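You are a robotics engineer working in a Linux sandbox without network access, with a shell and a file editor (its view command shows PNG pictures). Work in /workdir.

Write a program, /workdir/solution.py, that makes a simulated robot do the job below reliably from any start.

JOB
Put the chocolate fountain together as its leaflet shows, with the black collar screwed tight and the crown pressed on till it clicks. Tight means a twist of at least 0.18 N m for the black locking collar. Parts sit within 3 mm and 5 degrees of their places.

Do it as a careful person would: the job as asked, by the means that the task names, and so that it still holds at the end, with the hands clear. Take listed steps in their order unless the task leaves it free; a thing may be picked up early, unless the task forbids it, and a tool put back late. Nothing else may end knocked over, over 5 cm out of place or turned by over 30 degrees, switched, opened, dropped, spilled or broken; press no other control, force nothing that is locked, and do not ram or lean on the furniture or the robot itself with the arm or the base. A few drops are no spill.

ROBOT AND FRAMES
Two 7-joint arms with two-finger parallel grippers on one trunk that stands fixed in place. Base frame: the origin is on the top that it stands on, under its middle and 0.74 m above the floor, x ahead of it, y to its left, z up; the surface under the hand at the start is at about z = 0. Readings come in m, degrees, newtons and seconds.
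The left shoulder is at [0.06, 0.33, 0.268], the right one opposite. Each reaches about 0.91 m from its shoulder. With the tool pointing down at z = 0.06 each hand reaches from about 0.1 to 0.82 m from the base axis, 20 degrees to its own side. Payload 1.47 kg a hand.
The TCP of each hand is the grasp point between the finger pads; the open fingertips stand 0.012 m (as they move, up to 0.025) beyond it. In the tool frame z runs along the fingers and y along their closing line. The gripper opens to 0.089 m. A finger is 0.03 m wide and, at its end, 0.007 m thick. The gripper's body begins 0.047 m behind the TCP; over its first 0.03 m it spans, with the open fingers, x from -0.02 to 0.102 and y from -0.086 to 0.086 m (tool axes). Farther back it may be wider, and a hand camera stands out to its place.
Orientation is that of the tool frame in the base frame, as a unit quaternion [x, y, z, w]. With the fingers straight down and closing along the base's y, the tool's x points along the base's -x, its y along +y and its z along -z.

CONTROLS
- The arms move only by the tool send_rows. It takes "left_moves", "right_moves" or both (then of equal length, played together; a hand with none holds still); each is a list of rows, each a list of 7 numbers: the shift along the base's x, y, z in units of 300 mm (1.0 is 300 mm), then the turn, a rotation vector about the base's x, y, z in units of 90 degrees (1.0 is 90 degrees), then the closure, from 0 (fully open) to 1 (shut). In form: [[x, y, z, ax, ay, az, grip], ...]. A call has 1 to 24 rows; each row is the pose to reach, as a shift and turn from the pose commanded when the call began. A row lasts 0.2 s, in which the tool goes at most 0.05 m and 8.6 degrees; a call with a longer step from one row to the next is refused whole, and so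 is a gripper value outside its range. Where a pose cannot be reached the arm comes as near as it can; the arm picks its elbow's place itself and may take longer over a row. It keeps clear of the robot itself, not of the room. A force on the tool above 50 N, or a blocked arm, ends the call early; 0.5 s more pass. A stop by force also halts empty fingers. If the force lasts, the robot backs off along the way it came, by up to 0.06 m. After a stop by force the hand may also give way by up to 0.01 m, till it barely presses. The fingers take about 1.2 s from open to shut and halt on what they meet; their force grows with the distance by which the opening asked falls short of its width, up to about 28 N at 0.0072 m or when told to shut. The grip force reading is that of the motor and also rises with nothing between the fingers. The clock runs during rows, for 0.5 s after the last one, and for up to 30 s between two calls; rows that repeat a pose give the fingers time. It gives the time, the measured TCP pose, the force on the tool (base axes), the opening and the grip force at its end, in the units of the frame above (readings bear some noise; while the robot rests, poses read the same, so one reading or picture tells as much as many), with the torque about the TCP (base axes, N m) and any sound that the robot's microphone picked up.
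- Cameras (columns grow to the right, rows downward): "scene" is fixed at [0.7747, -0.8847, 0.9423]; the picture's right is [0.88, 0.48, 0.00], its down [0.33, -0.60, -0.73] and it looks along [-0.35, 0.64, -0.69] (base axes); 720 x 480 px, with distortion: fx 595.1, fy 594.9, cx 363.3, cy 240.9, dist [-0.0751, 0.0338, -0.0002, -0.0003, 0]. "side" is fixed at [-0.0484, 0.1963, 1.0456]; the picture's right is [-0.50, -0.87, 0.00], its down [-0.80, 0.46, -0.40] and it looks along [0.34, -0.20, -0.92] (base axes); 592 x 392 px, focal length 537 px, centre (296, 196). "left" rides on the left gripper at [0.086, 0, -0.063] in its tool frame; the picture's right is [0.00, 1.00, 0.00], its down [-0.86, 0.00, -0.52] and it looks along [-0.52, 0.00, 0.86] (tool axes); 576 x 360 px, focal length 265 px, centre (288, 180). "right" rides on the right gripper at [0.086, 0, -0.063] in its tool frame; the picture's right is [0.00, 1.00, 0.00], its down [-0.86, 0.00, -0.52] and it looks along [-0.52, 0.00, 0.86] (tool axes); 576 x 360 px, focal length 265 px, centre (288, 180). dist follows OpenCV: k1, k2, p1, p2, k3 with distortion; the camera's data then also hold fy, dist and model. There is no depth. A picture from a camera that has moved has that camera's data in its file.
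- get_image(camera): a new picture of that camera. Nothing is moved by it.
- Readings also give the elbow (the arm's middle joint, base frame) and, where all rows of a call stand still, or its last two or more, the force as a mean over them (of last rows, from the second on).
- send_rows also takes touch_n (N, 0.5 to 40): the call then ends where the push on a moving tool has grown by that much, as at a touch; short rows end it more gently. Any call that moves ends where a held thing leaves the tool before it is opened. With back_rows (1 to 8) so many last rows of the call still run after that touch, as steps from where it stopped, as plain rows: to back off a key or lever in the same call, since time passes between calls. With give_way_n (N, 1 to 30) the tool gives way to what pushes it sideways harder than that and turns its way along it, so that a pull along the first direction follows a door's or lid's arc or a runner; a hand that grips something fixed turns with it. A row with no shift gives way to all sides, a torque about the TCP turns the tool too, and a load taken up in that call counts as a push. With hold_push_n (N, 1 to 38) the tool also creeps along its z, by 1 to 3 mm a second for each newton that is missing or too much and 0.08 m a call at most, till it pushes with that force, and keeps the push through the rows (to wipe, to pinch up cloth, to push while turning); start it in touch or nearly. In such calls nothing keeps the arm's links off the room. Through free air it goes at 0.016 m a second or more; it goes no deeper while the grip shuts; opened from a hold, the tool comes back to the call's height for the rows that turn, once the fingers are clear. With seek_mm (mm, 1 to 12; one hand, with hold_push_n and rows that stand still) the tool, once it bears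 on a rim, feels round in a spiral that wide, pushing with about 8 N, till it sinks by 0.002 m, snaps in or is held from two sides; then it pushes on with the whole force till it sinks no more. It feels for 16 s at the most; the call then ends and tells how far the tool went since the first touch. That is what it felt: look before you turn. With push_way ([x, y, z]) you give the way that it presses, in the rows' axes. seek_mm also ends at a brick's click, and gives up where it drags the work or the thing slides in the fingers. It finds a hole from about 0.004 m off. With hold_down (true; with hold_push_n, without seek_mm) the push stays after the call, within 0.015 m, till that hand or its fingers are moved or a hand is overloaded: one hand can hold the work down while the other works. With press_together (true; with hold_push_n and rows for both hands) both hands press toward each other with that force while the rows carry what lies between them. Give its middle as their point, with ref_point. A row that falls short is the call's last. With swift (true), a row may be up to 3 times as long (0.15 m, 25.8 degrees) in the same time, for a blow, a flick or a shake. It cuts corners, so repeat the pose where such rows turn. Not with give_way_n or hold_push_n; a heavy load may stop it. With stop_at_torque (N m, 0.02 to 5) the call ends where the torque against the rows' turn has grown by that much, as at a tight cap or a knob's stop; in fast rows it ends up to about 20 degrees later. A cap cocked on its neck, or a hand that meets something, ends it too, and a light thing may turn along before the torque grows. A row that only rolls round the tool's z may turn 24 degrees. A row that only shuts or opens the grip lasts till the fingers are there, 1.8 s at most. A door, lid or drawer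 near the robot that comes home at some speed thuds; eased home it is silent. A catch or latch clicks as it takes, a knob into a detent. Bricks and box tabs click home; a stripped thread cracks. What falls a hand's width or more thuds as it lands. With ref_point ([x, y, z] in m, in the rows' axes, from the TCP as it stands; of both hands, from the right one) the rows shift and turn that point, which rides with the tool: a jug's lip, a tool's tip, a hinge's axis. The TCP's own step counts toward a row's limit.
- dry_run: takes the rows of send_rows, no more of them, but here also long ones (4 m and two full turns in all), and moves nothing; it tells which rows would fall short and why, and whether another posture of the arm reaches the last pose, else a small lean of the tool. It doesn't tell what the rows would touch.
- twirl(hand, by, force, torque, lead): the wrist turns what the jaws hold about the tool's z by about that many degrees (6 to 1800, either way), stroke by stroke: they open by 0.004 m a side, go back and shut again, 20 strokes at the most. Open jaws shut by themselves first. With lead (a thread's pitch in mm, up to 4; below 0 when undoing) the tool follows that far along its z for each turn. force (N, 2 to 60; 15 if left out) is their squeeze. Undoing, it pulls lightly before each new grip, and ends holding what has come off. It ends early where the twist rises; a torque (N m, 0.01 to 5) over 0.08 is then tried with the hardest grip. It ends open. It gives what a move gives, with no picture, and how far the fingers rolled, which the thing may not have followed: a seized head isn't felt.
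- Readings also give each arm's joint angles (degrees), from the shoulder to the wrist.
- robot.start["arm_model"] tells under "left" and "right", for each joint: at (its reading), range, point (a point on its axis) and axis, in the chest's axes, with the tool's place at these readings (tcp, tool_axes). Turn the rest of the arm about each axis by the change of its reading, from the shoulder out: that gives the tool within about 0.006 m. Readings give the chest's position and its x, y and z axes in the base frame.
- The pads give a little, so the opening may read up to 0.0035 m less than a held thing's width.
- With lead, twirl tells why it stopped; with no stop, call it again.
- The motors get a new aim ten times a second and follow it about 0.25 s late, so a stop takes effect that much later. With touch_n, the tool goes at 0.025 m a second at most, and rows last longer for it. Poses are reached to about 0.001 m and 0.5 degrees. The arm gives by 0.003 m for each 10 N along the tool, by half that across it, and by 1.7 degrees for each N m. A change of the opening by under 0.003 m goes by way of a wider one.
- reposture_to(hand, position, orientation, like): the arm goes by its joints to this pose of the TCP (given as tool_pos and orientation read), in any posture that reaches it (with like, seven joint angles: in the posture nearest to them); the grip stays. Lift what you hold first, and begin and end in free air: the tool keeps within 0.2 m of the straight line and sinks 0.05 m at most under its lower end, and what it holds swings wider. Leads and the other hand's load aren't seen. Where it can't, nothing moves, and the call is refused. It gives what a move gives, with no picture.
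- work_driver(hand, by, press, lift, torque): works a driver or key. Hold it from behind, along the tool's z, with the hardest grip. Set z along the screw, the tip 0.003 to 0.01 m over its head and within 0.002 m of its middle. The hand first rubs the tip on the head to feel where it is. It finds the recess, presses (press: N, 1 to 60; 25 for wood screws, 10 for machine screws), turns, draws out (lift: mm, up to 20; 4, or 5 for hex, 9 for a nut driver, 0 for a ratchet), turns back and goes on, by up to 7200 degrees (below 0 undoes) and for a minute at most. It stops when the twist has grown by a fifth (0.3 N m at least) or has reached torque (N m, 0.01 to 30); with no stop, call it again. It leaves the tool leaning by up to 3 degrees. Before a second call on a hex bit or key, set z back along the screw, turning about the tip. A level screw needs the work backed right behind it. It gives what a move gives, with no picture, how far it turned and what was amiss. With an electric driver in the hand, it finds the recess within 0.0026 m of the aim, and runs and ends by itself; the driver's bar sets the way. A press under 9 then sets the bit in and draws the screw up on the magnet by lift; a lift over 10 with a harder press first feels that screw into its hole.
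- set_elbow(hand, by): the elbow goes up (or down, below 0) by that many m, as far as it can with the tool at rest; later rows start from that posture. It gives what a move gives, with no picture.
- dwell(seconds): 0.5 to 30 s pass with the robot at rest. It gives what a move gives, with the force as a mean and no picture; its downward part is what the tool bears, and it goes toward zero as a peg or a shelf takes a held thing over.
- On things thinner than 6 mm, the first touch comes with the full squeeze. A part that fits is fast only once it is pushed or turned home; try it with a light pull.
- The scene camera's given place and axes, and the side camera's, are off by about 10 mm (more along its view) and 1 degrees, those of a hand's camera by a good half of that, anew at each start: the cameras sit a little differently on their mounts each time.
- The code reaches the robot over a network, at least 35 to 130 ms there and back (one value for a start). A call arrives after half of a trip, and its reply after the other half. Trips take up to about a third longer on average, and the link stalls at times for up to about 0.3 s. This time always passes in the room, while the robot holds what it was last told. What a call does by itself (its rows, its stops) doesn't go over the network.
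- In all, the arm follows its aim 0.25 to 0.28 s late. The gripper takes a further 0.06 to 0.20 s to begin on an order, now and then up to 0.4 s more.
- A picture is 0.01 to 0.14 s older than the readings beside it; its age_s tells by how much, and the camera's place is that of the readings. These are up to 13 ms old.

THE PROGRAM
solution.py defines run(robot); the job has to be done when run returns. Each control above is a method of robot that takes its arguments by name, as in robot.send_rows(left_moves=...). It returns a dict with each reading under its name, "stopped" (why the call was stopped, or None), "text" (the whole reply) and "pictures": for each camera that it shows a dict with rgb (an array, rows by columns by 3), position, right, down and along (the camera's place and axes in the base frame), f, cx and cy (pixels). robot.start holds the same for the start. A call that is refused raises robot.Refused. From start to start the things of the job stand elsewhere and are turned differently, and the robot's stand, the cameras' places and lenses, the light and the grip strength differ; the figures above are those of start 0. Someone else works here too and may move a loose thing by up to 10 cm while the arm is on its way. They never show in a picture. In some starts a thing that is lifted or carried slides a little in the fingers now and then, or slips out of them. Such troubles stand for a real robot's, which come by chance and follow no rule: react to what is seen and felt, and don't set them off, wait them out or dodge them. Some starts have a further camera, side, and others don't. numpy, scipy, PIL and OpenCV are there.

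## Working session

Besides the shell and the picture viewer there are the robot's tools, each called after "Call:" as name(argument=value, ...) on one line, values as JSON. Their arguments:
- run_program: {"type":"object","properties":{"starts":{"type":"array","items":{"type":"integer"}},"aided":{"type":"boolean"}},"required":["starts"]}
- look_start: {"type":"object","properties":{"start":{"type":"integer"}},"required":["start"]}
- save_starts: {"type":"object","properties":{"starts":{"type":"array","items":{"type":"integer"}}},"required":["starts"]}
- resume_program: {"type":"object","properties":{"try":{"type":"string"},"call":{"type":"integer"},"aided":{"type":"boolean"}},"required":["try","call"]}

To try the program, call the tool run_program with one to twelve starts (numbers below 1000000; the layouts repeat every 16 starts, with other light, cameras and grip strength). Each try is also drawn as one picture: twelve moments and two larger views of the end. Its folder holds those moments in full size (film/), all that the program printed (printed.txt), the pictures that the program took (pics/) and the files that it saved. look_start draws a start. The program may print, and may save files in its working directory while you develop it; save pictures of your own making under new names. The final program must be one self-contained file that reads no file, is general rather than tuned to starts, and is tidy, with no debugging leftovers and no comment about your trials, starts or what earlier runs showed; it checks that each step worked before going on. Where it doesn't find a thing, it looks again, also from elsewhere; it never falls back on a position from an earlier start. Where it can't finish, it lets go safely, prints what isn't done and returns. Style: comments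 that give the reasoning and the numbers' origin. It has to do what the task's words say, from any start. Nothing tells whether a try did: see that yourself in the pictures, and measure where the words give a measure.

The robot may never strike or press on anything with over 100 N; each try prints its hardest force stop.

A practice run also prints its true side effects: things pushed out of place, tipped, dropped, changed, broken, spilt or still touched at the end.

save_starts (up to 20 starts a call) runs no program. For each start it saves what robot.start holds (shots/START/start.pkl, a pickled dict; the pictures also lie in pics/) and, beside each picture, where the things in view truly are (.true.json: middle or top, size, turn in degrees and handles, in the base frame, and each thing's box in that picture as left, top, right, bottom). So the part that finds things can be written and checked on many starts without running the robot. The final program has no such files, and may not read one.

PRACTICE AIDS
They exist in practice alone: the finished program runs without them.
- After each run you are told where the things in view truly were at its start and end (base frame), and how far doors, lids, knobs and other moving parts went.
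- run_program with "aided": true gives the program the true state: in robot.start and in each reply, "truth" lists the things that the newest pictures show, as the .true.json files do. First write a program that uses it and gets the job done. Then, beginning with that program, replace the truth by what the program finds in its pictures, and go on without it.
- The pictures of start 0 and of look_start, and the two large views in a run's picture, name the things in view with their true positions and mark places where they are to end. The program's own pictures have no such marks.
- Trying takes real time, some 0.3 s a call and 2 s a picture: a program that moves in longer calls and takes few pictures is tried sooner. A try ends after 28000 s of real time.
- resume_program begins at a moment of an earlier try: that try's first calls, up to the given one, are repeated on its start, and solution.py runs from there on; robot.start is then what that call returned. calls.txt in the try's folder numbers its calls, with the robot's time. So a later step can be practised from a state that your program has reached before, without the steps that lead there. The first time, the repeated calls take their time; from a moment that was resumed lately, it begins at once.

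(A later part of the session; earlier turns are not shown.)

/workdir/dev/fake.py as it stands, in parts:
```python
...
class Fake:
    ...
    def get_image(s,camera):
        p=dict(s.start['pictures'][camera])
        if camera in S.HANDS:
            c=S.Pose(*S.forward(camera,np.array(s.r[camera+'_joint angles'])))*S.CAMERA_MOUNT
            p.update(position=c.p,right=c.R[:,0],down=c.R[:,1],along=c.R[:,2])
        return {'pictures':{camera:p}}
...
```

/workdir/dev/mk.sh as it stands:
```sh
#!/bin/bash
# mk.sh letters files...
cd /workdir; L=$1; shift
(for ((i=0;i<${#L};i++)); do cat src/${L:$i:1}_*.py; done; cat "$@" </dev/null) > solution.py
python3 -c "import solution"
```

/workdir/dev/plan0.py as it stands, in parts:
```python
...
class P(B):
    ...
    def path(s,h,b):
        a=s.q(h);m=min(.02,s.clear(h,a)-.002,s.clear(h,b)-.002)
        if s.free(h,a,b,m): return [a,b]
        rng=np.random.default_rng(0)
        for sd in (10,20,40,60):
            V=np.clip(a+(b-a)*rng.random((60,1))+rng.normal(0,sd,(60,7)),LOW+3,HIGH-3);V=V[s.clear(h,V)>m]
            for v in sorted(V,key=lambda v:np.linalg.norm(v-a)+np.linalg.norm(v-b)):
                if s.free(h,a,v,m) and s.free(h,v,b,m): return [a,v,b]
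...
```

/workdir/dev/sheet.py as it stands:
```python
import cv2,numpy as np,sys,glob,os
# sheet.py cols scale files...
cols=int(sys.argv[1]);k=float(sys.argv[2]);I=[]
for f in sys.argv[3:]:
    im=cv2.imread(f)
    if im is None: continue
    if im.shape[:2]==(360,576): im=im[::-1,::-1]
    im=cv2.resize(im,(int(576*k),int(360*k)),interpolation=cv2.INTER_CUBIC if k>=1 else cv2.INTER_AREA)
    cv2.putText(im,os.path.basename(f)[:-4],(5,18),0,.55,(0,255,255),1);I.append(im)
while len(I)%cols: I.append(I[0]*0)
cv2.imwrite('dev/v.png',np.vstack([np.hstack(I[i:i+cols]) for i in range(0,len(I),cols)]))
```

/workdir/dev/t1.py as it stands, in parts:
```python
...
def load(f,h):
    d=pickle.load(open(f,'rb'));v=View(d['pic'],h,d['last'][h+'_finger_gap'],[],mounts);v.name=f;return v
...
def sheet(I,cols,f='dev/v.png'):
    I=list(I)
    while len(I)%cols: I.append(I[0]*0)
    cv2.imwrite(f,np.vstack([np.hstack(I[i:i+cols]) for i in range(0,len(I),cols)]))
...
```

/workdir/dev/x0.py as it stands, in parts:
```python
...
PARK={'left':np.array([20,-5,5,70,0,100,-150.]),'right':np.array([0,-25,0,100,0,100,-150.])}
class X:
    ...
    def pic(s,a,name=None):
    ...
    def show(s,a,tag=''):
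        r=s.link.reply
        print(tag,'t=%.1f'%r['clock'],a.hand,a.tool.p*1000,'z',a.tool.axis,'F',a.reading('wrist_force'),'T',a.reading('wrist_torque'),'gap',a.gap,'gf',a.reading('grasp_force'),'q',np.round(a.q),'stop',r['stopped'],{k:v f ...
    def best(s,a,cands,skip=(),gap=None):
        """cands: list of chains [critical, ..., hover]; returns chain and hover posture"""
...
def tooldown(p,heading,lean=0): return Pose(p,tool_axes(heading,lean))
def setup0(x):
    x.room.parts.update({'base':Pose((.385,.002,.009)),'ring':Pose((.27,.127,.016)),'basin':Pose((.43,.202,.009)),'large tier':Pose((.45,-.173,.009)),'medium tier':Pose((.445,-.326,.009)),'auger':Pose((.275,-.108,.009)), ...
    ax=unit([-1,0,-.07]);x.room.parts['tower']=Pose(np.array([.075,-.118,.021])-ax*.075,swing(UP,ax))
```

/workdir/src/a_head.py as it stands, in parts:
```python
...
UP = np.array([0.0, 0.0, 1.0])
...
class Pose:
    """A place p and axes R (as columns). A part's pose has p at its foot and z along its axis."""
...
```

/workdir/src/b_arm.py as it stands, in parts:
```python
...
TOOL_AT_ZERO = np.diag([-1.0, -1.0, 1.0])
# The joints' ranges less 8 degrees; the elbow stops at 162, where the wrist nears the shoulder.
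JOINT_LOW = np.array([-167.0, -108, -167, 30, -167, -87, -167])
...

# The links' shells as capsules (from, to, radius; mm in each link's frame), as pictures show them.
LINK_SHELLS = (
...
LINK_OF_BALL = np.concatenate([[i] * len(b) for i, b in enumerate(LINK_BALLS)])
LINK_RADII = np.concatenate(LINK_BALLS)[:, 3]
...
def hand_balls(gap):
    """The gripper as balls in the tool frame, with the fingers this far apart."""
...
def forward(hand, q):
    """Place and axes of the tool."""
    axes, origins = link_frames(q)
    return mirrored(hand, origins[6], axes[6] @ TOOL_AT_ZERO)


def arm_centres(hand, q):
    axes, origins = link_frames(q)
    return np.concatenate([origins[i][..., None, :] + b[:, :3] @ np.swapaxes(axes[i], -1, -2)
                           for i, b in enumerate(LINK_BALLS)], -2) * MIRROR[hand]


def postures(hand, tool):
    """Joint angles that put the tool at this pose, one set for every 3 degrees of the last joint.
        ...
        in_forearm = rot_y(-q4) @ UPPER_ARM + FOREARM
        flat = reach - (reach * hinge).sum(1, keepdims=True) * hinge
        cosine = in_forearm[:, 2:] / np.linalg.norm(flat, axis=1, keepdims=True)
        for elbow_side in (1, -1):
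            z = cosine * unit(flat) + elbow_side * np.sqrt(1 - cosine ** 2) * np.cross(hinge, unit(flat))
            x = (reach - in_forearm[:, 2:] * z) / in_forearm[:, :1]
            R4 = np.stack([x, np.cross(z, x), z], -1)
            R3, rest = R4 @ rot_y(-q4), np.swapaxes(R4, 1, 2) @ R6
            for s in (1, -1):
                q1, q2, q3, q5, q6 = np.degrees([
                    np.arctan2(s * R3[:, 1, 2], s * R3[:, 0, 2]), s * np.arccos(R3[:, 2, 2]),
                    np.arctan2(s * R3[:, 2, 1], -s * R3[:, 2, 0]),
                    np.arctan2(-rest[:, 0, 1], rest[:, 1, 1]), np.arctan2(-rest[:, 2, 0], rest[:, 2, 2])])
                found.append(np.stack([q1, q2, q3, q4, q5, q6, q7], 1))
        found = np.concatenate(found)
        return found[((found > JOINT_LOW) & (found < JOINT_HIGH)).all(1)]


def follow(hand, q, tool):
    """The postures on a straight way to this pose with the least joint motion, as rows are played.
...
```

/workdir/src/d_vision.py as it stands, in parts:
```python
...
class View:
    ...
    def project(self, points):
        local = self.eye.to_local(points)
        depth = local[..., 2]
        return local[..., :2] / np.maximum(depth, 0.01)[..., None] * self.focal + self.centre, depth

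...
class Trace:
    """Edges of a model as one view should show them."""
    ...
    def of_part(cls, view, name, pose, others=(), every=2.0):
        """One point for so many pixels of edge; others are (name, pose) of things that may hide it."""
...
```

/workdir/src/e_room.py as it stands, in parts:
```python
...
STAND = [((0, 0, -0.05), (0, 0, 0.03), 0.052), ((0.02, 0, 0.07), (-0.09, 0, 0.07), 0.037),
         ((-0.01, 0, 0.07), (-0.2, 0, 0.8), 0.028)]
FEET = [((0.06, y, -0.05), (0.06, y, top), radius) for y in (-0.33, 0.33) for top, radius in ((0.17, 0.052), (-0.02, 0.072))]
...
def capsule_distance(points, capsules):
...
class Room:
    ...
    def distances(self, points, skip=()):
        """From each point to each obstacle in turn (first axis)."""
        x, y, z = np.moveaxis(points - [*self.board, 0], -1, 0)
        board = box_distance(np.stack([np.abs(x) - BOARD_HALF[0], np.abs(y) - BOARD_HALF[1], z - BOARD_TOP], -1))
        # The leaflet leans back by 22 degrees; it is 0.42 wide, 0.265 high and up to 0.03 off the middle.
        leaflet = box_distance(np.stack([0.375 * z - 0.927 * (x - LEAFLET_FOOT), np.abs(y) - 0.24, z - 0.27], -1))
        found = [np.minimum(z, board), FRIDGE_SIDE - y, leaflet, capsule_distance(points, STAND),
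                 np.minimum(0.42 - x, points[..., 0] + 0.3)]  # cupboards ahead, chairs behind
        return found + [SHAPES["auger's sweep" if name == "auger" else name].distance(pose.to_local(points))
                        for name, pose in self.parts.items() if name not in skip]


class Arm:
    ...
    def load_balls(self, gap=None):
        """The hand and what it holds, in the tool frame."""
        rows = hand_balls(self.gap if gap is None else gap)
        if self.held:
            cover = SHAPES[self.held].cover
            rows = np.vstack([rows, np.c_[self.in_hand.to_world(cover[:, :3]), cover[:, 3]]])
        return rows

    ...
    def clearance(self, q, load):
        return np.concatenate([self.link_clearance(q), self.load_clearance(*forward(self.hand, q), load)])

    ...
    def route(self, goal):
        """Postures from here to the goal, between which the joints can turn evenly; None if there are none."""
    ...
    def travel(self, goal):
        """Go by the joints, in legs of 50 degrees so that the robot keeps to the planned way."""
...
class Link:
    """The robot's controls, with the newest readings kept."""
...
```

```bash
cd /workdir && head -16 runs/006_start0/printed.txt | cut -c1-260; tail -8 runs/006_start0/calls.txt | cut -c1-330; python3 dev/sheet.py 3 1.0 runs/006_start0/{ring_hover,ring_at,ring_closed,ring_lift,ring_over,ring_down,ring_done,basinside0,boss0}.png
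```

```text
 t=2.0 left [458.7  141.81 560.1 ] z [ 0.24 -0.1  -0.97] F [-0.4  0.5 -0.1] T [ 0.    0.   -0.05] gap 0.0886 gf 0.0 q [  21.   -5.    4.   70.   -0.  100. -150.] stop None {}
   truth ring [0.27, 0.127, 0.019] yaw -90.0 tilt 0 [0.016, 0.022]
at ring t=24.4 right [270.23 126.93  40.76] z [-0.  0. -1.] F [-0.5  0.4  0.2] T [ 0.   -0.01 -0.02] gap 0.0601 gf 0.1 q [ 92.  26. -27. 121.  19.  38.  67.] stop None {"right joints allow a turn about the tool's z of": [130.0, -290.0]}
closed t=26.1 right [270.38 126.78  40.88] z [-0.  0. -1.] F [-0.1 -0.3  0. ] T [ 0.02  0.04 -0.01] gap 0.0403 gf 27.6 q [ 92.  26. -27. 121.  19.  38.  67.] stop None {"right joints allow a turn about the tool's z of": [130.0, -290.0]}
in hand [-0.4  -0.07 24.89]
lifted t=27.6 right [270.42 126.14 111.09] z [-0.  0. -1.] F [-0.3  0.  -0.1] T [0.02 0.01 0.  ] gap 0.0403 gf 27.7 q [ 94.  17. -31. 119.  12.  47.  72.] stop None {"right joints allow a turn about the tool's z of": [130.0, -260.0]}
   truth ring [0.27, 0.126, 0.09] yaw -90.0 tilt 1 [0.086, 0.093]
over t=33.2 right [384.55   2.   139.12] z [ 0. -0. -1.] F [-0.1  0.4 -0.3] T [-0.02  0.02  0.02] gap 0.0403 gf 27.2 q [ 81.   7. -36. 126.   5.  49.  72.] stop None {"right joints allow a turn about the tool's z of": [100.0, -250.0]}
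   truth ring [0.384, 0.002, 0.118] yaw -105.0 tilt 1 [0.114, 0.121]
   truth base [0.38, 0.002, 0.069] yaw -90.0 tilt 0 [0.009, 0.129]
down t=36.5 right [384.77   1.77 109.03] z [-0. -0. -1.] F [-0.8 -0.6  0.3] T [0. 0. 0.] gap 0.0403 gf 26.7 q [ 80.  10. -35. 128.   8.  44.  70.] stop stopped in row 13 (right hand): the force on the tool changed by as much as was asked; the commanded pose no
clock: 36.5
left_tool_pos: [0.4596, 0.1415, 0.5608]
left_orientation: [-0.043, 0.991, -0.055, 0.117]
left_wrist_force: [0.1, 0.6, -0.8]
left_wrist_torque: [-0.04, 0.01, -0.02]
40 61.5 s reposture_to
41 63.7 s reposture_to
42 65.9 s reposture_to
43 67.4 s reposture_to
44 68.8 s reposture_to
45 68.8 s get_image
46 74.4 s reposture_to
47 77.6 s reposture_to
```

View /workdir/dev/v.png

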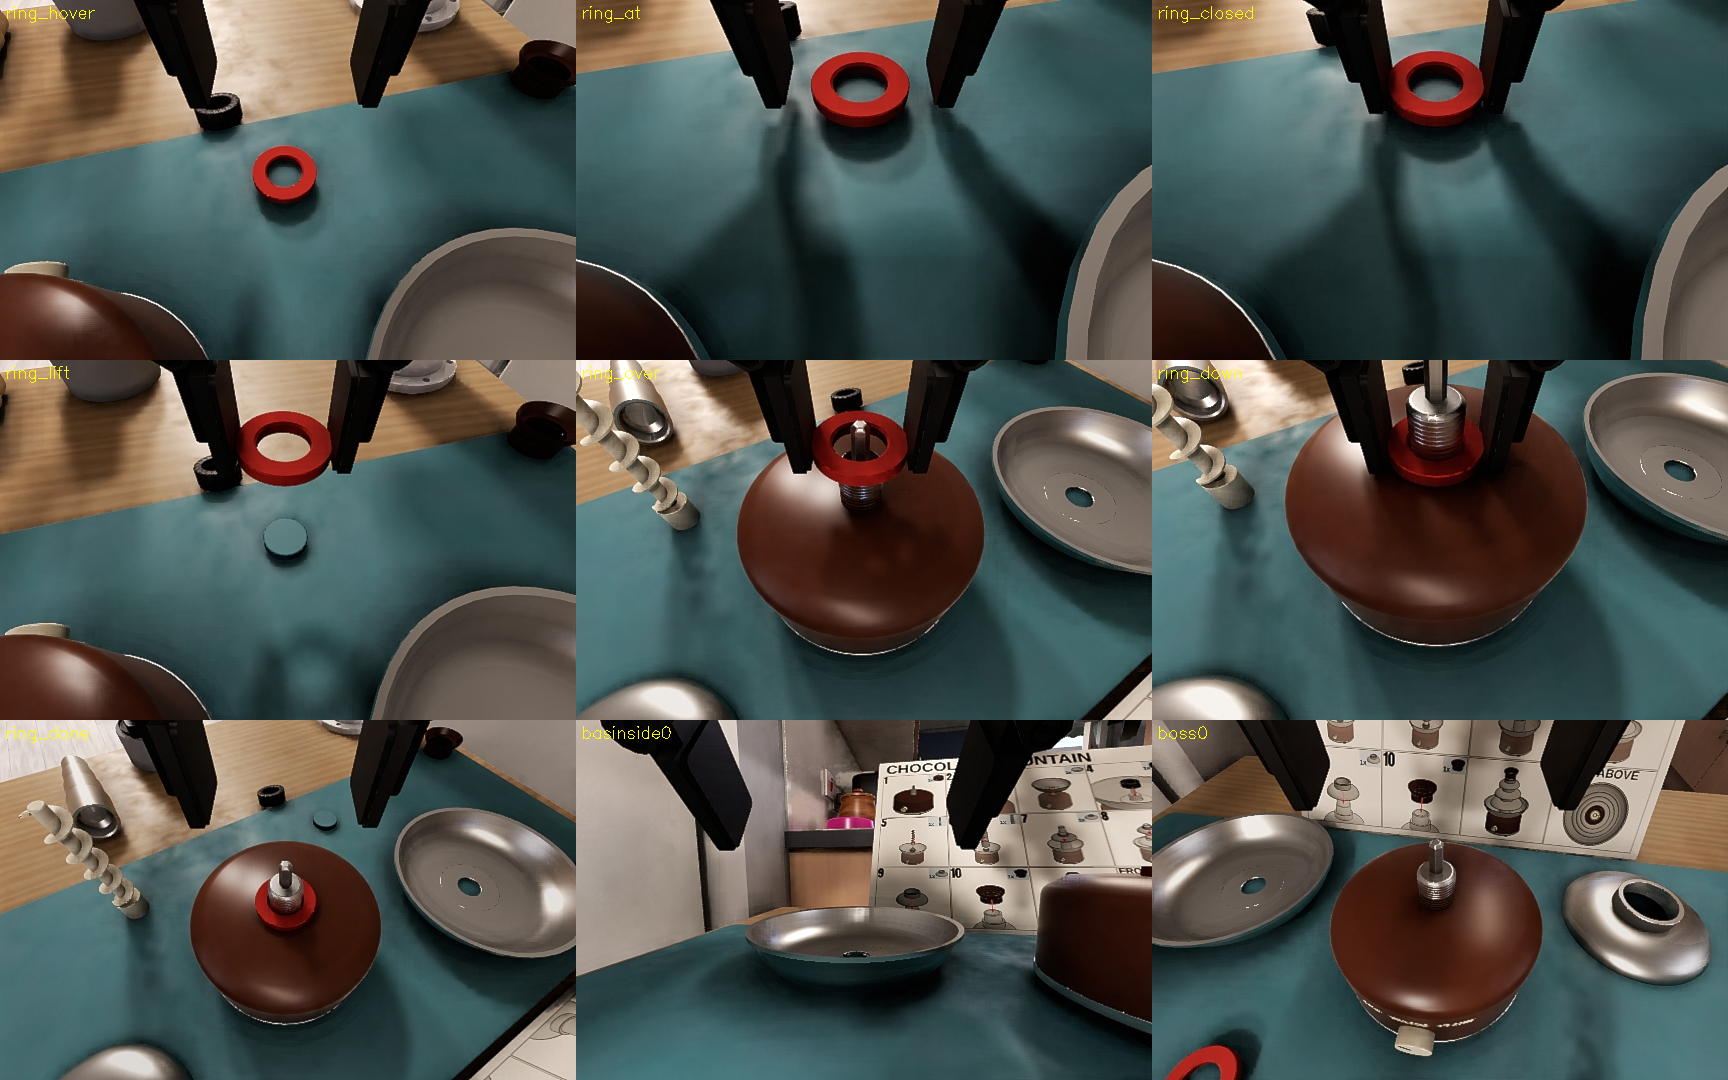

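View /workdir/runs/006_start0/film.png

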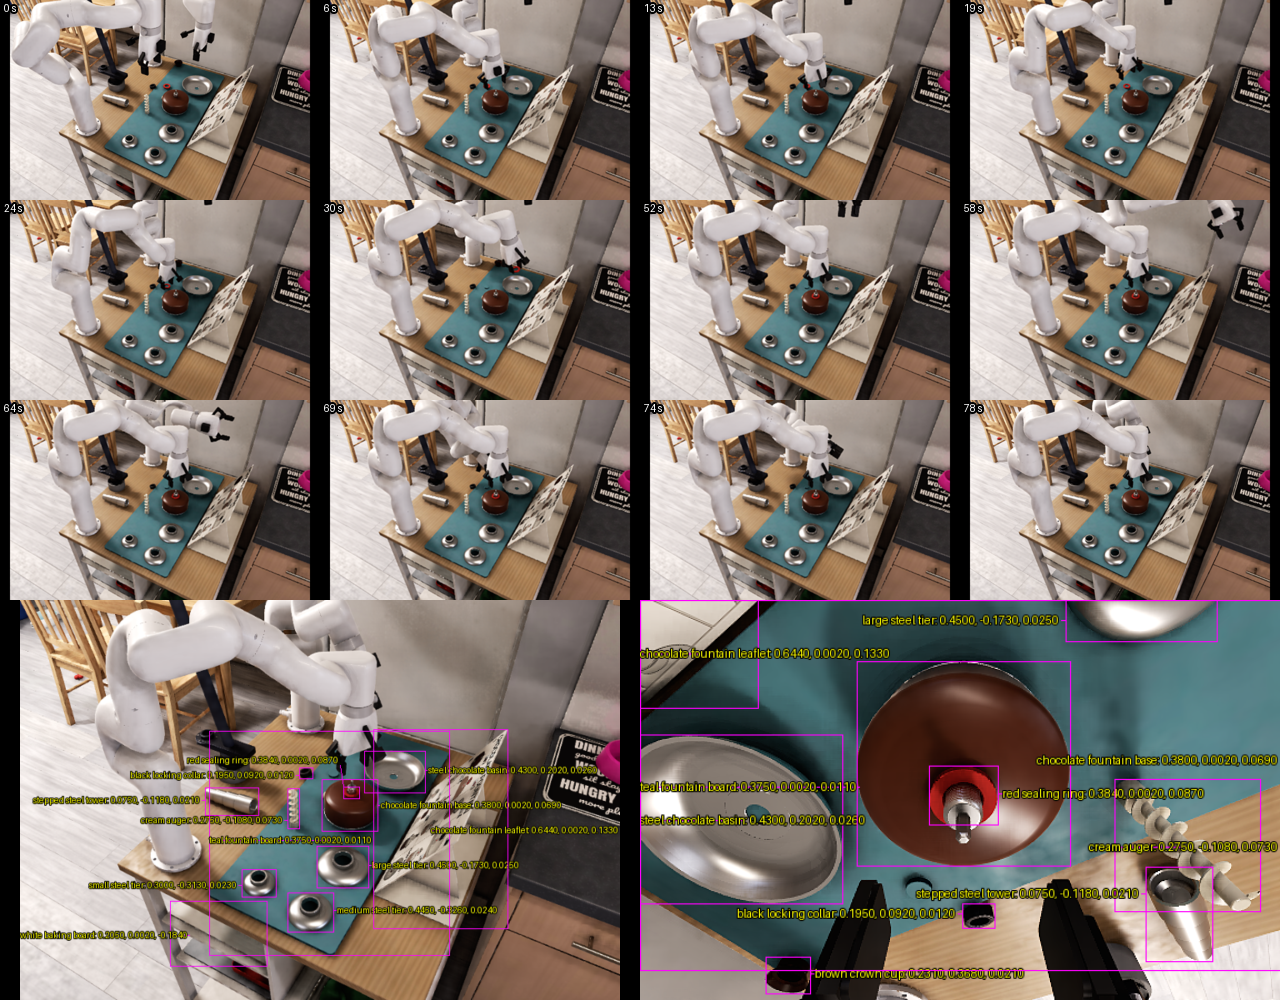

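```bash
cd /workdir && cat >> dev/x0.py <<'EOF'
_call=Link.call
LOG=[]
def _logged(self,control,**k):
    before=self.reply
    r=_call(self,control,**k)
    if control=='reposture_to':
        h=k['hand'];q=np.array(r[h+'_joint angles']);q0=np.array(before[h+'_joint angles'])
        if np.abs(q-k['like']).max()>4 or r['stopped'] or r['clock']-before['clock']>6:
            print('  REP',h,'dt %.1f'%(r['clock']-before['clock']),np.round(q0),'->',np.round(k['like']),'got',np.round(q),r['stopped'],flush=True)
    return r
Link.call=_logged
EOF
cat > dev/x2.py <<'EOF'
def run(robot):
    x=X(robot);setup0(x);R,L=x.arms['right'],x.arms['left'];P=x.room.parts
    AX=np.array([.385,.002,0]);P['ring']=Pose(AX+UP*.084)
    x.show(L);x.show(R)
    rt=L.route(PARK['left']);print(np.array(rt))
    for a,b in zip(rt,rt[1:]):
        for q in np.linspace(a,b,int(np.abs(a-b).max()/50)+2)[1:]:
            c=L.clearance(q,L.load_balls());print(np.round(q),forward('left',q)[0],c.argmin(),c.min())
    try: L.travel(PARK['left'])
    except Trouble as e: print(e)
    x.show(L);print(L.clearance(L.q,L.load_balls())*1000)
    for c in ('scene','side'): cv2.imwrite(c+'.png',robot.get_image(camera=c)['pictures'][c]['rgb'][:,:,::-1])
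    x.pic(L,'l');x.pic(R,'r')
EOF
dev/mk.sh abcde dev/x0.py dev/x2.py
```

```text
(no output)
```

Call:
resume_program(try="006_start0", call=44, aided=true)

```text
start 0: the program ran to its end; ended at 86 s after 6 calls; force stops 0; side effects: none; picture: runs/007_start0/film.png
truly, at the start (base frame, m): red sealing ring middle [0.27, 0.127, 0.019], turned -90.0 degrees; steel chocolate basin middle [0.43, 0.202, 0.026], turned -90.0 degrees; cream auger middle [0.275, -0.108, 0.073], turned -90.0 degrees; stepped steel tower middle [0.075, -0.118, 0.021], turned 91.0 degrees; large steel tier middle [0.45, -0.173, 0.025], turned -90.0 degrees; medium steel tier middle [0.445, -0.326, 0.024], turned -90.0 degrees; small steel tier middle [0.3, -0.313, 0.023], turned -90.0 degrees; black locking collar middle [0.195, 0.092, 0.012], turned 161.0 degrees; brown crown cup middle [0.231, 0.368, 0.021], turned -109.0 degrees; chocolate fountain base middle [0.38, 0.002, 0.069], turned -90.0 degrees; chocolate fountain leaflet middle [0.644, 0.002, 0.133], turned -90.0 degrees; teal fountain board middle [0.375, 0.002, 0.011], turned -90.0 degrees
truly, at the end (base frame, m): red sealing ring middle [0.385, 0.002, 0.087], turned -105.0 degrees; steel chocolate basin middle [0.43, 0.202, 0.026], turned -90.0 degrees; cream auger middle [0.275, -0.108, 0.073], turned -90.0 degrees; stepped steel tower middle [0.075, -0.118, 0.021], turned 91.0 degrees; large steel tier middle [0.45, -0.173, 0.025], turned -90.0 degrees; medium steel tier middle [0.445, -0.326, 0.024], turned -90.0 degrees; small steel tier middle [0.3, -0.313, 0.023], turned -90.0 degrees; black locking collar middle [0.195, 0.092, 0.012], turned 161.0 degrees; brown crown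 cup middle [0.231, 0.368, 0.021], turned -109.0 degrees; chocolate fountain base middle [0.38, 0.002, 0.069], turned -90.0 degrees; teal fountain board middle [0.375, 0.002, 0.011], turned -90.0 degrees; chocolate fountain leaflet middle [0.644, 0.002, 0.133], turned -90.0 degrees; white baking board middle [0.205, 0.002, -0.184], turned -90.0 degrees
2.   1.  56.  75.] stop None {}
[[ 157.6    34.7   -71.7   161.8   126.2   -22.5   150.  ]
 [ 156.95   87.79 -137.58  159.36  159.12   23.46  162.19]
 [ 164.     67.41 -164.    127.91  162.8    55.73   31.62]
 [  45.77   -1.76  -33.27   69.74  -14.95   60.27 -133.36]
 [  20.     -5.      5.     70.      0.    100.   -150.  ]]
[ 157.   61. -105.  161.  143.    0.  156.] [0.41 0.21 0.24] 1 0.035599650674355554
[ 157.   88. -138.  159.  159.   23.  162.] [0.38 0.19 0.52] 4 0.028157173045447043
[ 159.   81. -146.  149.  160.   34.  119.] [0.34 0.13 0.63] 4 0.032325572658568114
[ 162.   74. -155.  138.  162.   45.   75.] [0.28 0.11 0.75] 1 0.033322736351911963
[ 164.   67. -164.  128.  163.   56.   32.] [0.21 0.15 0.86] 1 0.03229275584524288
[ 134.   50. -131.  113.  118.   57.  -10.] [ 0.47 -0.05  0.64] 1 0.05448310174011478
[105.  33. -99.  99.  74.  58. -51.] [ 0.6  -0.01  0.43] 17 0.04653550326254309
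[ 75.  16. -66.  84.  29.  59. -92.] [0.65 0.09 0.45] 22 0.09706807305186223
[  46.   -2.  -33.   70.  -15.   60. -133.] [0.63 0.26 0.67] 1 0.04375228718903923
[  20.   -5.    5.   70.    0.  100. -150.] [0.46 0.14 0.56] 1 0.0576844926706887
  REP left dt 11.8 [158.  35. -72. 162. 126. -22. 150.] -> [ 157.   61. -105.  161.  143.    0.  156.] got [ 157.   61. -105.  160.  144.    0.  155.] None
  REP left dt 4.0 [ 157.   61. -105.  160.  144.    0.  155.] -> [ 157.   88. -138.  159.  159.   23.  162.] got [ 61. -22. -27. 136. 155. -30. 148.] stopped (left hand): the arm was blocked (forearm on something outside); the commanded pose is now the measured one
the left arm was stopped on its way: stopped (left hand): the arm was blocked (forearm on something outside); the commanded pose is now the measured one
 t=85.9 left [408.6 173.4 239.8] z [ 0.52 -0.28 -0.81] F [ 0.5 -0.6 -0.3] T [0.03 0.01 0.03] gap 0.0886 gf 0.1 q [ 61. -22. -27. 136. 155. -30. 148.] stop stopped (left hand): the arm was blocked (forearm on something outside); the commanded pose is now the measured one {'the left forearm leant on something, up to 135 N': '', 'hardest press of base, trunk or arm so far': '84 N', 'stops so far': 1, 'stopped (left hand)': 'the arm was blocked (forearm on something outside); the commanded pose is now the measured one'}
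[108.   -19.53 292.34 206.73 207.94 226.21 275.96 263.83 410.59 536.35 325.47 526.42 133.7  229.58 388.82 239.1  176.45  66.09 193.57 234.94 175.23 334.01 336.83 128.18
 167.86 161.83 313.09 457.26 267.77 456.79 264.28 246.04 364.16 238.94  18.79]
```

```bash
cd /workdir && grep -h "rep dt\|REFUSED" runs/00[345]*/printed.txt | cut -c1-220 | head -20; cat > dev/x3.py <<'EOF'
def run(robot):
    x=X(robot);setup0(x);R,L=x.arms['right'],x.arms['left'];P=x.room.parts
    L.travel(PARK['left'])
    home=np.array([0,-10,0,70,0,90,0.])
    R.travel(home)
    def go(a,q,tag=''):
        q=np.array(q,float);p,Rm=forward(a.hand,q);t=x.link.reply['clock'];c=a.clearance(q,a.load_balls())
        try: r=_call(x.link,'reposture_to',hand=a.hand,position=p.tolist(),like=q.tolist(),orientation=Rotation.from_matrix(Rm).as_quat().tolist())
        except Trouble as e: print(tag,np.round(q),'REFUSED',c.argmin(),round(c.min(),3));return False
        d=a.q-q
        print(tag,np.round(q),'dt %.1f'%(r['clock']-t),'dev',np.round(d),'clear',c.argmin(),round(c.min(),3),r['stopped'] or '',flush=True)
        return np.abs(d).max()<12
    def sweep(j,vals,base=home):
        R.travel(base)
        for v in vals:
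            q=base.copy();q[j]=v
            if not go(R,q,'j%d'%(j+1)): break
    for args in [(6,[50,100,140,155,162,167,171]),(4,[45,90,130,150,160,166,171]),(5,[130,150,160,168,173]),(5,[50,20,8,0,-10,-40,-70,-85]),
                 (3,[50,35,25,15]),(3,[110,140,150,155,160,164],np.array([0,-40,0,70,0,90,0.])),(3,[110,140,150,155,160,164],np.array([0,-30,0,70,0,20,0.])),(2,[-45,-90,-130,-150,-160,-168])]:
        try: sweep(*args)
        except Trouble as e: print(e)
    R.travel(home)
    ch,q=x.best(R,[[tooldown((.4,-.1,.3),90)]]);R.travel(q)
    ch,q=x.best(L,[[tooldown((.4,.2,.3),-90)]]);L.travel(q)
    for y in (.15,.12,.1,.08,.06,.04,.03,.02,.01):
        q=follow('left',L.q,tooldown((.4,y,.3),-90))[-1]
        if not go(L,q,'near %.2f'%y): break
EOF
dev/mk.sh abcde dev/x0.py dev/x3.py; python3 dev/fake.py | cut -c1-200 | tail -22
```

```text
  rep dt 2.1 [-8.1  0.4  7.7 -0.1  0.4  0.2 -0.2] [ 0.3  0.7 -0.1] None
  rep dt 1.6 [-4.5 -1.1  4.7  0.  -0.9 -0.2  1. ] [ 0.1 -0.1 -0.2] None
  rep dt 1.6 [-1.9 -2.7  2.6  0.1 -2.1 -0.5  2.1] [-0.   0.2 -0. ] None
  rep dt 1.5 [ 0.  -0.3  0.1  0.  -0.1 -0.1  0.3] [-0.2  0.  -0.3] None
  rep dt 1.6 [-0.3  1.3 -0.3  0.1  0.7  0.5 -0.6] [-0.5  0.   0.5] None
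  rep dt 1.6 [-1.4  1.7  0.1 -0.1  1.   0.9 -1.4] [ 0.1  0.1 -0.2] None
  rep dt 1.5 [-2.5  1.7 -0.1 -0.4  1.3  1.8 -1.6] [0.2 0.1 0.4] None
  rep dt 1.9 [-1.7  1.   1.4  0.   1.3 -0.5 -0.9] [ 0.1 -0.1 -0.1] None
  rep dt 1.6 [-0.   0.3  0.1 -0.1  1.1 -0.  -1. ] [0.3 0.4 0.2] None
  rep dt 2.6 [-0.6  0.5  0.2  0.3  0.5 -0.5 -0.5] [ 0.1 -0.5  0.1] None
  rep dt 1.4 [-0.2  0.4 -0.   0.3  0.1 -0.4 -0.1] [-0.4  0.2 -0.2] None
  rep dt 2.6 [-0.8  1.7 -0.2  0.2  1.6 -1.1 -1.1] [-0.1  0.1  0.7] None
  rep dt 1.5 [-2.9  2.5  1.   0.5  2.5 -1.6 -1.9] [ 0.8 -0.2 -0.1] None
  rep dt 1.7 [-4.6  1.7  3.5 -0.1  1.7 -0.4 -1.3] [-0.5  0.1  0.3] None
  rep dt 1.7 [-0.7  0.4  0.5 -0.2  0.5  0.  -0.2] [0.5 0.2 0.1] None
  rep dt 1.6 [ 1.4  0.4 -1.6  0.   0.3 -0.1 -0.3] [ 0.5 -0.1  0.4] None
  rep dt 1.7 [-1.5 -0.6  2.2 -0.2 -1.   0.1  0.7] [0.5 0.2 0.1] None
  rep dt 1.6 [-0.7 -0.5  1.1  0.2 -0.6 -0.3  0.7] [-0.   0.1 -0.6] None
  rep dt 3.0 [-2.8 -0.5  3.3 -0.1 -0.7 -0.1  0.6] [-1.   0.2  0.6] None
  rep dt 1.3 [ 0.6  0.1 -0.8 -0.3 -0.3  0.4  0.2] [ 0.4 -0.1  0.6] None
j4 [  0. -30.   0. 110.   0.  20.   0.] dt 0.0 dev [0. 0. 0. 0. 0. 0. 0.] clear 0 0.108 
j4 [  0. -30.   0. 140.   0.  20.   0.] dt 0.0 dev [0. 0. 0. 0. 0. 0. 0.] clear 0 0.108 
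j4 [  0. -30.   0. 150.   0.  20.   0.] dt 0.0 dev [0. 0. 0. 0. 0. 0. 0.] clear 0 0.108 
j4 [  0. -30.   0. 155.   0.  20.   0.] dt 0.0 dev [0. 0. 0. 0. 0. 0. 0.] clear 0 0.108 
j4 [  0. -30.   0. 160.   0.  20.   0.] dt 0.0 dev [0. 0. 0. 0. 0. 0. 0.] clear 0 0.108 
j4 [  0. -30.   0. 164.   0.  20.   0.] dt 0.0 dev [0. 0. 0. 0. 0. 0. 0.] clear 0 0.108 
j3 [  0. -10. -45.  70.   0.  90.   0.] dt 0.0 dev [0. 0. 0. 0. 0. 0. 0.] clear 0 0.108 
j3 [  0. -10. -90.  70.   0.  90.   0.] dt 0.0 dev [0. 0. 0. 0. 0. 0. 0.] clear 0 0.108 
j3 [   0.  -10. -130.   70.    0.   90.    0.] dt 0.0 dev [0. 0. 0. 0. 0. 0. 0.] clear 22 -0.085 
j3 [   0.  -10. -150.   70.    0.   90.    0.] dt 0.0 dev [0. 0. 0. 0. 0. 0. 0.] clear 22 -0.209 
j3 [   0.  -10. -160.   70.    0.   90.    0.] dt 0.0 dev [0. 0. 0. 0. 0. 0. 0.] clear 22 -0.25 
j3 [   0.  -10. -168.   70.    0.   90.    0.] dt 0.0 dev [0. 0. 0. 0. 0. 0. 0.] clear 22 -0.271 
near 0.15 [ 14. -19.  12. 124.   4.  75. 114.] dt 0.0 dev [0. 0. 0. 0. 0. 0. 0.] clear 1 0.045 
near 0.12 [ 15. -16.  15. 121.   4.  75. 118.] dt 0.0 dev [0. 0. 0. 0. 0. 0. 0.] clear 1 0.052 
near 0.10 [ 15. -14.  17. 119.   4.  74. 120.] dt 0.0 dev [0. 0. 0. 0. 0. 0. 0.] clear 34 0.048 
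near 0.08 [ 16. -12.  18. 117.   4.  74. 123.] dt 0.0 dev [0. 0. 0. 0. 0. 0. 0.] clear 34 0.028 
near 0.06 [ 17.  -9.  20. 115.   3.  74. 126.] dt 0.0 dev [0. 0. 0. 0. 0. 0. 0.] clear 34 0.008 
near 0.04 [ 18.  -7.  21. 112.   3.  74. 128.] dt 0.0 dev [0. 0. 0. 0. 0. 0. 0.] clear 34 -0.012 
near 0.03 [ 18.  -5.  22. 111.   2.  74. 130.] dt 0.0 dev [0. 0. 0. 0. 0. 0. 0.] clear 34 -0.022 
near 0.02 [ 19.  -4.  23. 109.   2.  74. 131.] dt 0.0 dev [0. 0. 0. 0. 0. 0. 0.] clear 34 -0.032 
near 0.01 [ 19.  -3.  24. 108.   1.  75. 132.] dt 0.0 dev [0. 0. 0. 0. 0. 0. 0.] clear 34 -0.042 
calls 96 time 3.2772974967956543
```

Call:
run_program(starts=[0], aided=true)

```text
start 0: the program ran to its end; ended at 133 s after 96 calls; force stops 0; side effects: none; picture: runs/008_start0/film.png
truly, at the start (base frame, m): red sealing ring middle [0.27, 0.127, 0.019], turned -90.0 degrees; steel chocolate basin middle [0.43, 0.202, 0.026], turned -90.0 degrees; cream auger middle [0.275, -0.108, 0.073], turned -90.0 degrees; stepped steel tower middle [0.075, -0.118, 0.021], turned 91.0 degrees; large steel tier middle [0.45, -0.173, 0.025], turned -90.0 degrees; medium steel tier middle [0.445, -0.326, 0.024], turned -90.0 degrees; small steel tier middle [0.3, -0.313, 0.023], turned -90.0 degrees; black locking collar middle [0.195, 0.092, 0.012], turned 161.0 degrees; brown crown cup middle [0.231, 0.368, 0.021], turned -109.0 degrees; chocolate fountain base middle [0.38, 0.002, 0.069], turned -90.0 degrees; chocolate fountain leaflet middle [0.644, 0.002, 0.133], turned -90.0 degrees; teal fountain board middle [0.375, 0.002, 0.011], turned -90.0 degrees
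truly, at the end (base frame, m): red sealing ring middle [0.27, 0.127, 0.019], turned -90.0 degrees; steel chocolate basin middle [0.43, 0.202, 0.026], turned -90.0 degrees; cream auger middle [0.275, -0.108, 0.073], turned -90.0 degrees; stepped steel tower middle [0.075, -0.118, 0.021], turned 91.0 degrees; large steel tier middle [0.45, -0.173, 0.025], turned -90.0 degrees; medium steel tier middle [0.445, -0.326, 0.024], turned -90.0 degrees; small steel tier middle [0.3, -0.313, 0.023], turned -90.0 degrees; black locking collar middle [0.195, 0.092, 0.012], turned 161.0 degrees; brown crown cup middle [0.231, 0.368, 0.021], turned -109.0 degrees; chocolate fountain base middle [0.38, 0.002, 0.069], turned -90.0 degrees; teal fountain board middle [0.375, 0.002, 0.011], turned -90.0 degrees; chocolate fountain leaflet middle [0.644, 0.002, 0.133], turned -90.0 degrees
  0.] clear 0 0.108 
j4 [  0. -40.   0. 150.   0.  90.   0.] dt 1.1 dev [ 0. -0. -0.  0. -0. -0.  0.] clear 16 0.078 
j4 [  0. -40.   0. 155.   0.  90.   0.] dt 0.9 dev [ 0.  0. -0.  0. -0.  0.  0.] clear 16 0.05 
j4 [  0. -40.   0. 160.   0.  90.   0.] dt 0.9 dev [ 0.  0. -0.  0. -0.  0.  0.] clear 16 0.02 
j4 [  0. -40.   0. 164.   0.  90.   0.] dt 0.9 dev [ 0. -0. -0.  0. -0. -0.  0.] clear 16 -0.005 
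j4 [  0. -30.   0. 110.   0.  20.   0.] dt 1.6 dev [ 0.  0. -0.  0. -0. -0. -0.] clear 0 0.108 
j4 [  0. -30.   0. 140.   0.  20.   0.] dt 1.5 dev [ 0. -0.  0.  0. -0. -1.  0.] clear 0 0.108 
j4 [  0. -30.   0. 150.   0.  20.   0.] dt 1.0 dev [ 0. -0. -0.  0.  0. -0.  0.] clear 0 0.108 
j4 [  0. -30.   0. 155.   0.  20.   0.] dt 0.9 dev [ 0.  0. -0. -0.  0.  0. -0.] clear 0 0.108 
j4 [  0. -30.   0. 160.   0.  20.   0.] dt 0.9 dev [ 0.  0. -0.  0.  0. -0.  0.] clear 0 0.108 
j4 [  0. -30.   0. 164.   0.  20.   0.] dt 0.8 dev [ 0. -0. -0.  0.  0. -0. -0.] clear 0 0.108 
j3 [  0. -10. -45.  70.   0.  90.   0.] dt 2.5 dev [ 1.  0. -1. -1.  0.  0.  0.] clear 0 0.108 
j3 [  0. -10. -90.  70.   0.  90.   0.] dt 1.6 dev [-1. -1.  2.  0. -1. -0.  1.] clear 0 0.108 
j3 [   0.  -10. -130.   70.    0.   90.    0.] dt 1.5 dev [-4. -1.  5.  0. -1.  0.  1.] clear 22 -0.085 
j3 [   0.  -10. -150.   70.    0.   90.    0.] dt 1.2 dev [-4. -0.  4.  0. -1.  0.  0.] clear 22 -0.209 
j3 [   0.  -10. -160.   70.    0.   90.    0.] dt 1.1 dev [-4.  0.  5.  1. -1. -0.  0.] clear 22 -0.25 
j3 [   0.  -10. -168.   70.    0.   90.    0.] dt 1.7 dev [-10.  -0.  12.   0.  -2.   0.   1.] clear 22 -0.271 
near 0.15 [ 12. -19.  13. 124.   4.  75. 114.] dt 0.9 dev [-0. -0.  0.  0.  0. -0.  0.] clear 1 0.046 
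near 0.12 [ 13. -16.  16. 121.   5.  75. 118.] dt 0.9 dev [-0. -0.  0. -0. -0. -0. -0.] clear 1 0.054 
near 0.10 [ 14. -14.  18. 119.   4.  74. 120.] dt 0.8 dev [-0.  0.  0.  0. -0. -0.  0.] clear 34 0.048 
near 0.08 [ 15. -12.  20. 117.   4.  74. 123.] dt 0.9 dev [ 0.  0.  0. -0. -0. -0.  0.] clear 34 0.028 
near 0.06 [ 15.  -9.  21. 115.   4.  74. 125.] dt 0.8 dev [-0. -0.  0.  0. -0.  0. -0.] clear 34 0.008 
near 0.04 [ 16.  -7.  23. 112.   3.  74. 128.] dt 0.9 dev [ 0. -0.  0.  0. -0. -0.  0.] clear 34 -0.012 
near 0.03 [ 16.  -5.  24. 111.   2.  74. 130.] dt 0.8 dev [ 0. -0.  0.  0. -0. -0. -0.] clear 34 -0.022 
near 0.02 [ 17.  -4.  25. 109.   2.  75. 131.] dt 0.8 dev [ 0.  0.  0. -0. -0. -0.  0.] clear 34 -0.032 
near 0.01 [ 17.  -3.  25. 108.   1.  75. 132.] REFUSED 34 -0.042
```

```bash
cd /workdir && head -42 runs/008_start0/printed.txt | cut -c1-220
```

```text
j7 [  0. -10.   0.  70.   0.  90.  50.] dt 1.8 dev [-3. -0.  3.  0.  1.  0. -0.] clear 0 0.108 
j7 [  0. -10.   0.  70.   0.  90. 100.] dt 1.8 dev [-2. -0.  2.  0.  0. -0. -0.] clear 0 0.108 
j7 [  0. -10.   0.  70.   0.  90. 140.] dt 1.5 dev [-6. -0.  4.  0.  1.  0. -1.] clear 0 0.108 
j7 [  0. -10.   0.  70.   0.  90. 155.] dt 1.1 dev [-1.  0.  1.  0.  0.  0. -0.] clear 0 0.108 
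j7 [  0. -10.   0.  70.   0.  90. 162.] dt 0.9 dev [-2.  0.  1.  0.  0. -0. -0.] clear 0 0.108 
j7 [  0. -10.   0.  70.   0.  90. 167.] dt 0.9 dev [-2. -0.  2.  0.  1. -0. -0.] clear 0 0.108 
j7 [  0. -10.   0.  70.   0.  90. 171.] dt 0.9 dev [-3. -0.  2.  0.  1. -0. -0.] clear 0 0.108 
  REP right dt 1.6 [  1. -10.  -1.  70.   0.  90. 128.] -> [ -1. -10.   1.  70.   0.  90.  85.] got [  4. -10.  -3.  70.  -1.  90.  86.] None
  REP right dt 1.6 [  2. -10.  -1.  70.  -0.  90.  43.] -> [  0. -10.   0.  70.   0.  90.   0.] got [  5. -10.  -4.  70.  -1.  90.   0.] None
j5 [  0. -10.   0.  70.  45.  90.   0.] dt 1.7 dev [ 6.  0. -4.  0. -1. -1.  1.] clear 0 0.108 
j5 [  0. -10.   0.  70.  90.  90.   0.] dt 1.6 dev [ 6.  0. -5.  0. -2. -1.  0.] clear 0 0.108 
j5 [  0. -10.   0.  70. 130.  90.   0.] dt 1.6 dev [ 6. -0. -4.  0. -1. -1. -0.] clear 0 0.108 
j5 [  0. -10.   0.  70. 150.  90.   0.] dt 1.2 dev [ 2.  0. -2.  0. -1. -0. -0.] clear 0 0.108 
j5 [  0. -10.   0.  70. 160.  90.   0.] dt 1.0 dev [ 4. -0. -3.  0. -1. -0. -0.] clear 0 0.108 
j5 [  0. -10.   0.  70. 166.  90.   0.] dt 0.9 dev [ 5. -0. -4.  0. -1. -0. -1.] clear 0 0.108 
j5 [  0. -10.   0.  70. 171.  90.   0.] dt 0.9 dev [ 6.  0. -5. -0. -2. -0. -1.] clear 0 0.108 
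j6 [  0. -10.   0.  70.   0. 130.   0.] dt 1.6 dev [-4.  0.  3. -0.  0.  0. -1.] clear 0 0.108 
j6 [  0. -10.   0.  70.   0. 150.   0.] dt 1.2 dev [-3. -0.  3.  0. -0. -0. -1.] clear 0 0.108 
j6 [  0. -10.   0.  70.   0. 160.   0.] dt 1.0 dev [-3. -0.  3. -0. -0. -0. -1.] clear 0 0.108 
j6 [  0. -10.   0.  70.   0. 168.   0.] dt 0.9 dev [-3. -0.  3.  0. -1. -0. -1.] clear 16 0.094 
j6 [  0. -10.   0.  70.   0. 173.   0.] REFUSED 16 0.088
j6 [  0. -10.   0.  70.   0.  50.   0.] dt 1.5 dev [-3.  0.  2. -0.  1.  0. -1.] clear 0 0.108 
j6 [  0. -10.   0.  70.   0.  20.   0.] dt 1.4 dev [-2. -0.  2.  0.  2.  0. -1.] clear 0 0.108 
j6 [  0. -10.   0.  70.   0.   8.   0.] dt 1.0 dev [-2.  0.  2.  0.  2. -0. -2.] clear 0 0.108 
j6 [  0. -10.   0.  70.   0.   0.   0.] dt 1.0 dev [-2.  0.  2. -0.  2.  1. -2.] clear 0 0.108 
j6 [  0. -10.   0.  70.   0. -10.   0.] dt 1.0 dev [ 0. -0.  0.  0.  3.  0. -4.] clear 0 0.108 
j6 [  0. -10.   0.  70.   0. -40.   0.] dt 1.3 dev [ 1. -0. -1.  0. -0.  0. -0.] clear 0 0.108 
j6 [  0. -10.   0.  70.   0. -70.   0.] dt 1.4 dev [ 1. -0. -0.  0.  0.  0. -0.] clear 0 0.108 
j6 [  0. -10.   0.  70.   0. -85.   0.] dt 1.2 dev [ 1.  0. -1. -0. -0. -0. -0.] clear 0 0.108 
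j4 [  0. -10.   0.  50.   0.  90.   0.] dt 1.2 dev [ 2.  0. -2. -1. -0.  0.  0.] clear 0 0.108 
j4 [  0. -10.   0.  35.   0.  90.   0.] dt 1.1 dev [ 2.  0. -1. -1. -1.  0.  0.] clear 0 0.108 
j4 [  0. -10.   0.  25.   0.  90.   0.] dt 1.0 dev [ 2. -0. -1.  0. -1. -0.  0.] clear 0 0.108 
j4 [  0. -10.   0.  15.   0.  90.   0.] dt 1.0 dev [ 1. -1.  0.  2. -1. -1.  0.] clear 0 0.108 
j4 [  0. -40.   0. 110.   0.  90.   0.] dt 1.6 dev [ 0. -0. -0.  0. -0. -0.  0.] clear 0 0.108 
j4 [  0. -40.   0. 140.   0.  90.   0.] dt 1.5 dev [ 0.  0. -0.  0. -0.  0.  0.] clear 0 0.108 
j4 [  0. -40.   0. 150.   0.  90.   0.] dt 1.1 dev [ 0. -0. -0.  0. -0. -0.  0.] clear 16 0.078 
j4 [  0. -40.   0. 155.   0.  90.   0.] dt 0.9 dev [ 0.  0. -0.  0. -0.  0.  0.] clear 16 0.05 
j4 [  0. -40.   0. 160.   0.  90.   0.] dt 0.9 dev [ 0.  0. -0.  0. -0.  0.  0.] clear 16 0.02 
j4 [  0. -40.   0. 164.   0.  90.   0.] dt 0.9 dev [ 0. -0. -0.  0. -0. -0.  0.] clear 16 -0.005 
j4 [  0. -30.   0. 110.   0.  20.   0.] dt 1.6 dev [ 0.  0. -0.  0. -0. -0. -0.] clear 0 0.108 
j4 [  0. -30.   0. 140.   0.  20.   0.] dt 1.5 dev [ 0. -0.  0.  0. -0. -1.  0.] clear 0 0.108 
j4 [  0. -30.   0. 150.   0.  20.   0.] dt 1.0 dev [ 0. -0. -0.  0.  0. -0.  0.] clear 0 0.108 
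```

```bash
cd /workdir && cat > /tmp/a.py <<'EOF'
import sys;sys.path.insert(0,'dev');from util import *
exec(src(*'abcde'))
np.set_printoptions(precision=0,suppress=True,linewidth=170)
def pairs(h,q):
    q=np.array(q,float);C=arm_centres(h,q);p,R=forward(h,q);hb=hand_balls(.089)
    C=np.vstack([C,hb[:,:3]@R.T+p]);r=np.r_[LINK_RADII,hb[:,3]];l=np.r_[LINK_OF_BALL,[6]*len(hb)]
    D=np.linalg.norm(C[:,None]-C,axis=-1)-r-r[:,None]
    print(q,{(i+1,j+1):int(1000*D[l==i][:,l==j].min()) for i in range(7) for j in range(i+3,7) if D[l==i][:,l==j].min()<.07},'mast',int(1000*(capsule_distance(C,STAND)-r).min()),'feet',int(1000*(capsule_distance(C,FEET)-r)[l>2].min()),'zmin',int(1000*(C[:,2]-r).min()),'xmin',int(1000*(C[:,0]-r).min()))
a=np.array([157,61,-105,160,144,0,155]);b=np.array([157,88,-138,159,159,23,162])
pairs('left',[158,35,-72,162,126,-22,150])
for q in np.linspace(a,b,4): pairs('left',q)
for q in ([0,-40,0,164,0,90,0],[0,-30,0,164,0,20,0],[0,-30,0,168,0,60,0],[0,-10,0,70,0,168,0],[0,-10,0,70,0,173,0]): pairs('right',q)
p,R=forward('left',b);Q=postures('left',Pose(p,R));print(Q[::6])
EOF
python3 /tmp/a.py; grep -h "REFUSED" runs/00[345]*/printed.txt | cut -c1-320 | head
```

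```text
[158.  35. -72. 162. 126. -22. 150.] {} mast 70 feet 88 zmin 74 xmin -150
[ 157.   61. -105.  160.  144.    0.  155.] {} mast 64 feet 144 zmin 120 xmin -203
[ 157.   70. -116.  160.  149.    8.  157.] {} mast 64 feet 157 zmin 120 xmin -217
[ 157.   79. -127.  159.  154.   15.  160.] {} mast 66 feet 173 zmin 120 xmin -235
[ 157.   88. -138.  159.  159.   23.  162.] {} mast 73 feet 188 zmin 120 xmin -260
[  0. -40.   0. 164.   0.  90.   0.] {(1, 7): 50} mast 183 feet 45 zmin 120 xmin -136
[  0. -30.   0. 164.   0.  20.   0.] {} mast 189 feet 179 zmin 120 xmin -90
[  0. -30.   0. 168.   0.  60.   0.] {} mast 189 feet 95 zmin 71 xmin -90
[  0. -10.   0.  70.   0. 168.   0.] {(3, 7): 65, (4, 7): 0} mast 197 feet 306 zmin 120 xmin -19
[  0. -10.   0.  70.   0. 173.   0.] {(3, 7): 52, (4, 7): -13} mast 197 feet 306 zmin 120 xmin -19
[[ 163.   83. -143.  158.  166.   20.  147.]
 [ 156.   89. -137.  159.  158.   24.  165.]
 [  23.  -69.    3.  160. -155.   25.   66.]
 [  12.  -70.   12.  158. -163.   21.   84.]
 [ -21.  -86.   40.  159.  162.   22.  156.]]
REFUSED it found no way there; nothing moved [-53.8 -45.   77.7 145.4  90.2  47.9  99.9] [-30.  -41.6  65.5 170.4 116.5  32.6  84. ] [ 0.4656 -0.1133  0.1527] [ 0.37946683 -0.21372235  0.09828165] clear 0.03200162711444522
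REFUSED it found no way there; nothing moved [ 27.3  19.   49.5 167.3  79.8 -89.9 101.6] [ 37.9   6.   42.2 173.1  77.7 -92.   66.7] [0.3499 0.1616 0.2155] [0.33426324 0.15960862 0.28684919] clear 0.01775790344034512
```

```bash
cd /workdir && python3 - <<'EOF'
s=open('src/b_arm.py').read()
a=s.index("# The joints' ranges less");b=s.index("# The links' shells")
s=s[:a]+'''# Plans keep to elbow-up postures well inside the joints' ranges. There the arm cannot meet itself,
# so the robot has no reason to swap a planned posture for another one far away.
JOINT_LOW = np.array([-70.0, -70, -100, 30, -125, -70, -167])
JOINT_HIGH = np.array([150.0, 95, 100, 158, 125, 150, 167])

'''+s[b:]
s=s.replace("""            for s in (1, -1):
                q1,""","""            for s in (1, -1):
                q1,""")
open('src/b_arm.py','w').write(s)
s=open('src/e_room.py').read()
s=s.replace("points[..., 0] + 0.3)]  # cupboards ahead, chairs behind","points[..., 0] + 0.2)]  # cupboards ahead, chairs behind")
open('src/e_room.py','w').write(s)
EOF
cat > /tmp/a.py <<'EOF'
import sys;sys.path.insert(0,'dev');sys.argv=['']
exec(open('dev/t1.py').read().split("if __name__")[0])
P=Pose((.43,.202,.009))
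I=[]
for f,h in (('runs/006_start0/basinside0.pkl','left'),('runs/005_start0/basinL.pkl','left')):
    v=load(f,h);k=6
    im=cv2.resize(v.rgb[:,:,::-1],None,fx=k,fy=k,interpolation=cv2.INTER_CUBIC);im=np.uint8(np.clip(255*(im/255)**.5*1.1,0,255))
    t=Trace.of_part(v,'basin',P,every=5)
    for u in (t.pixels+.5)*k-.5: cv2.circle(im,tuple(np.int32(u)),2,(0,255,0),-1)
    c=np.int32(v.project(P.p+UP*.015)[0]*k);I.append(im[c[1]-330:c[1]+330,c[0]-850:c[0]+850][::-1,::-1])
sheet(I,1)
EOF
python3 /tmp/a.py
```

```text
(no output)
```

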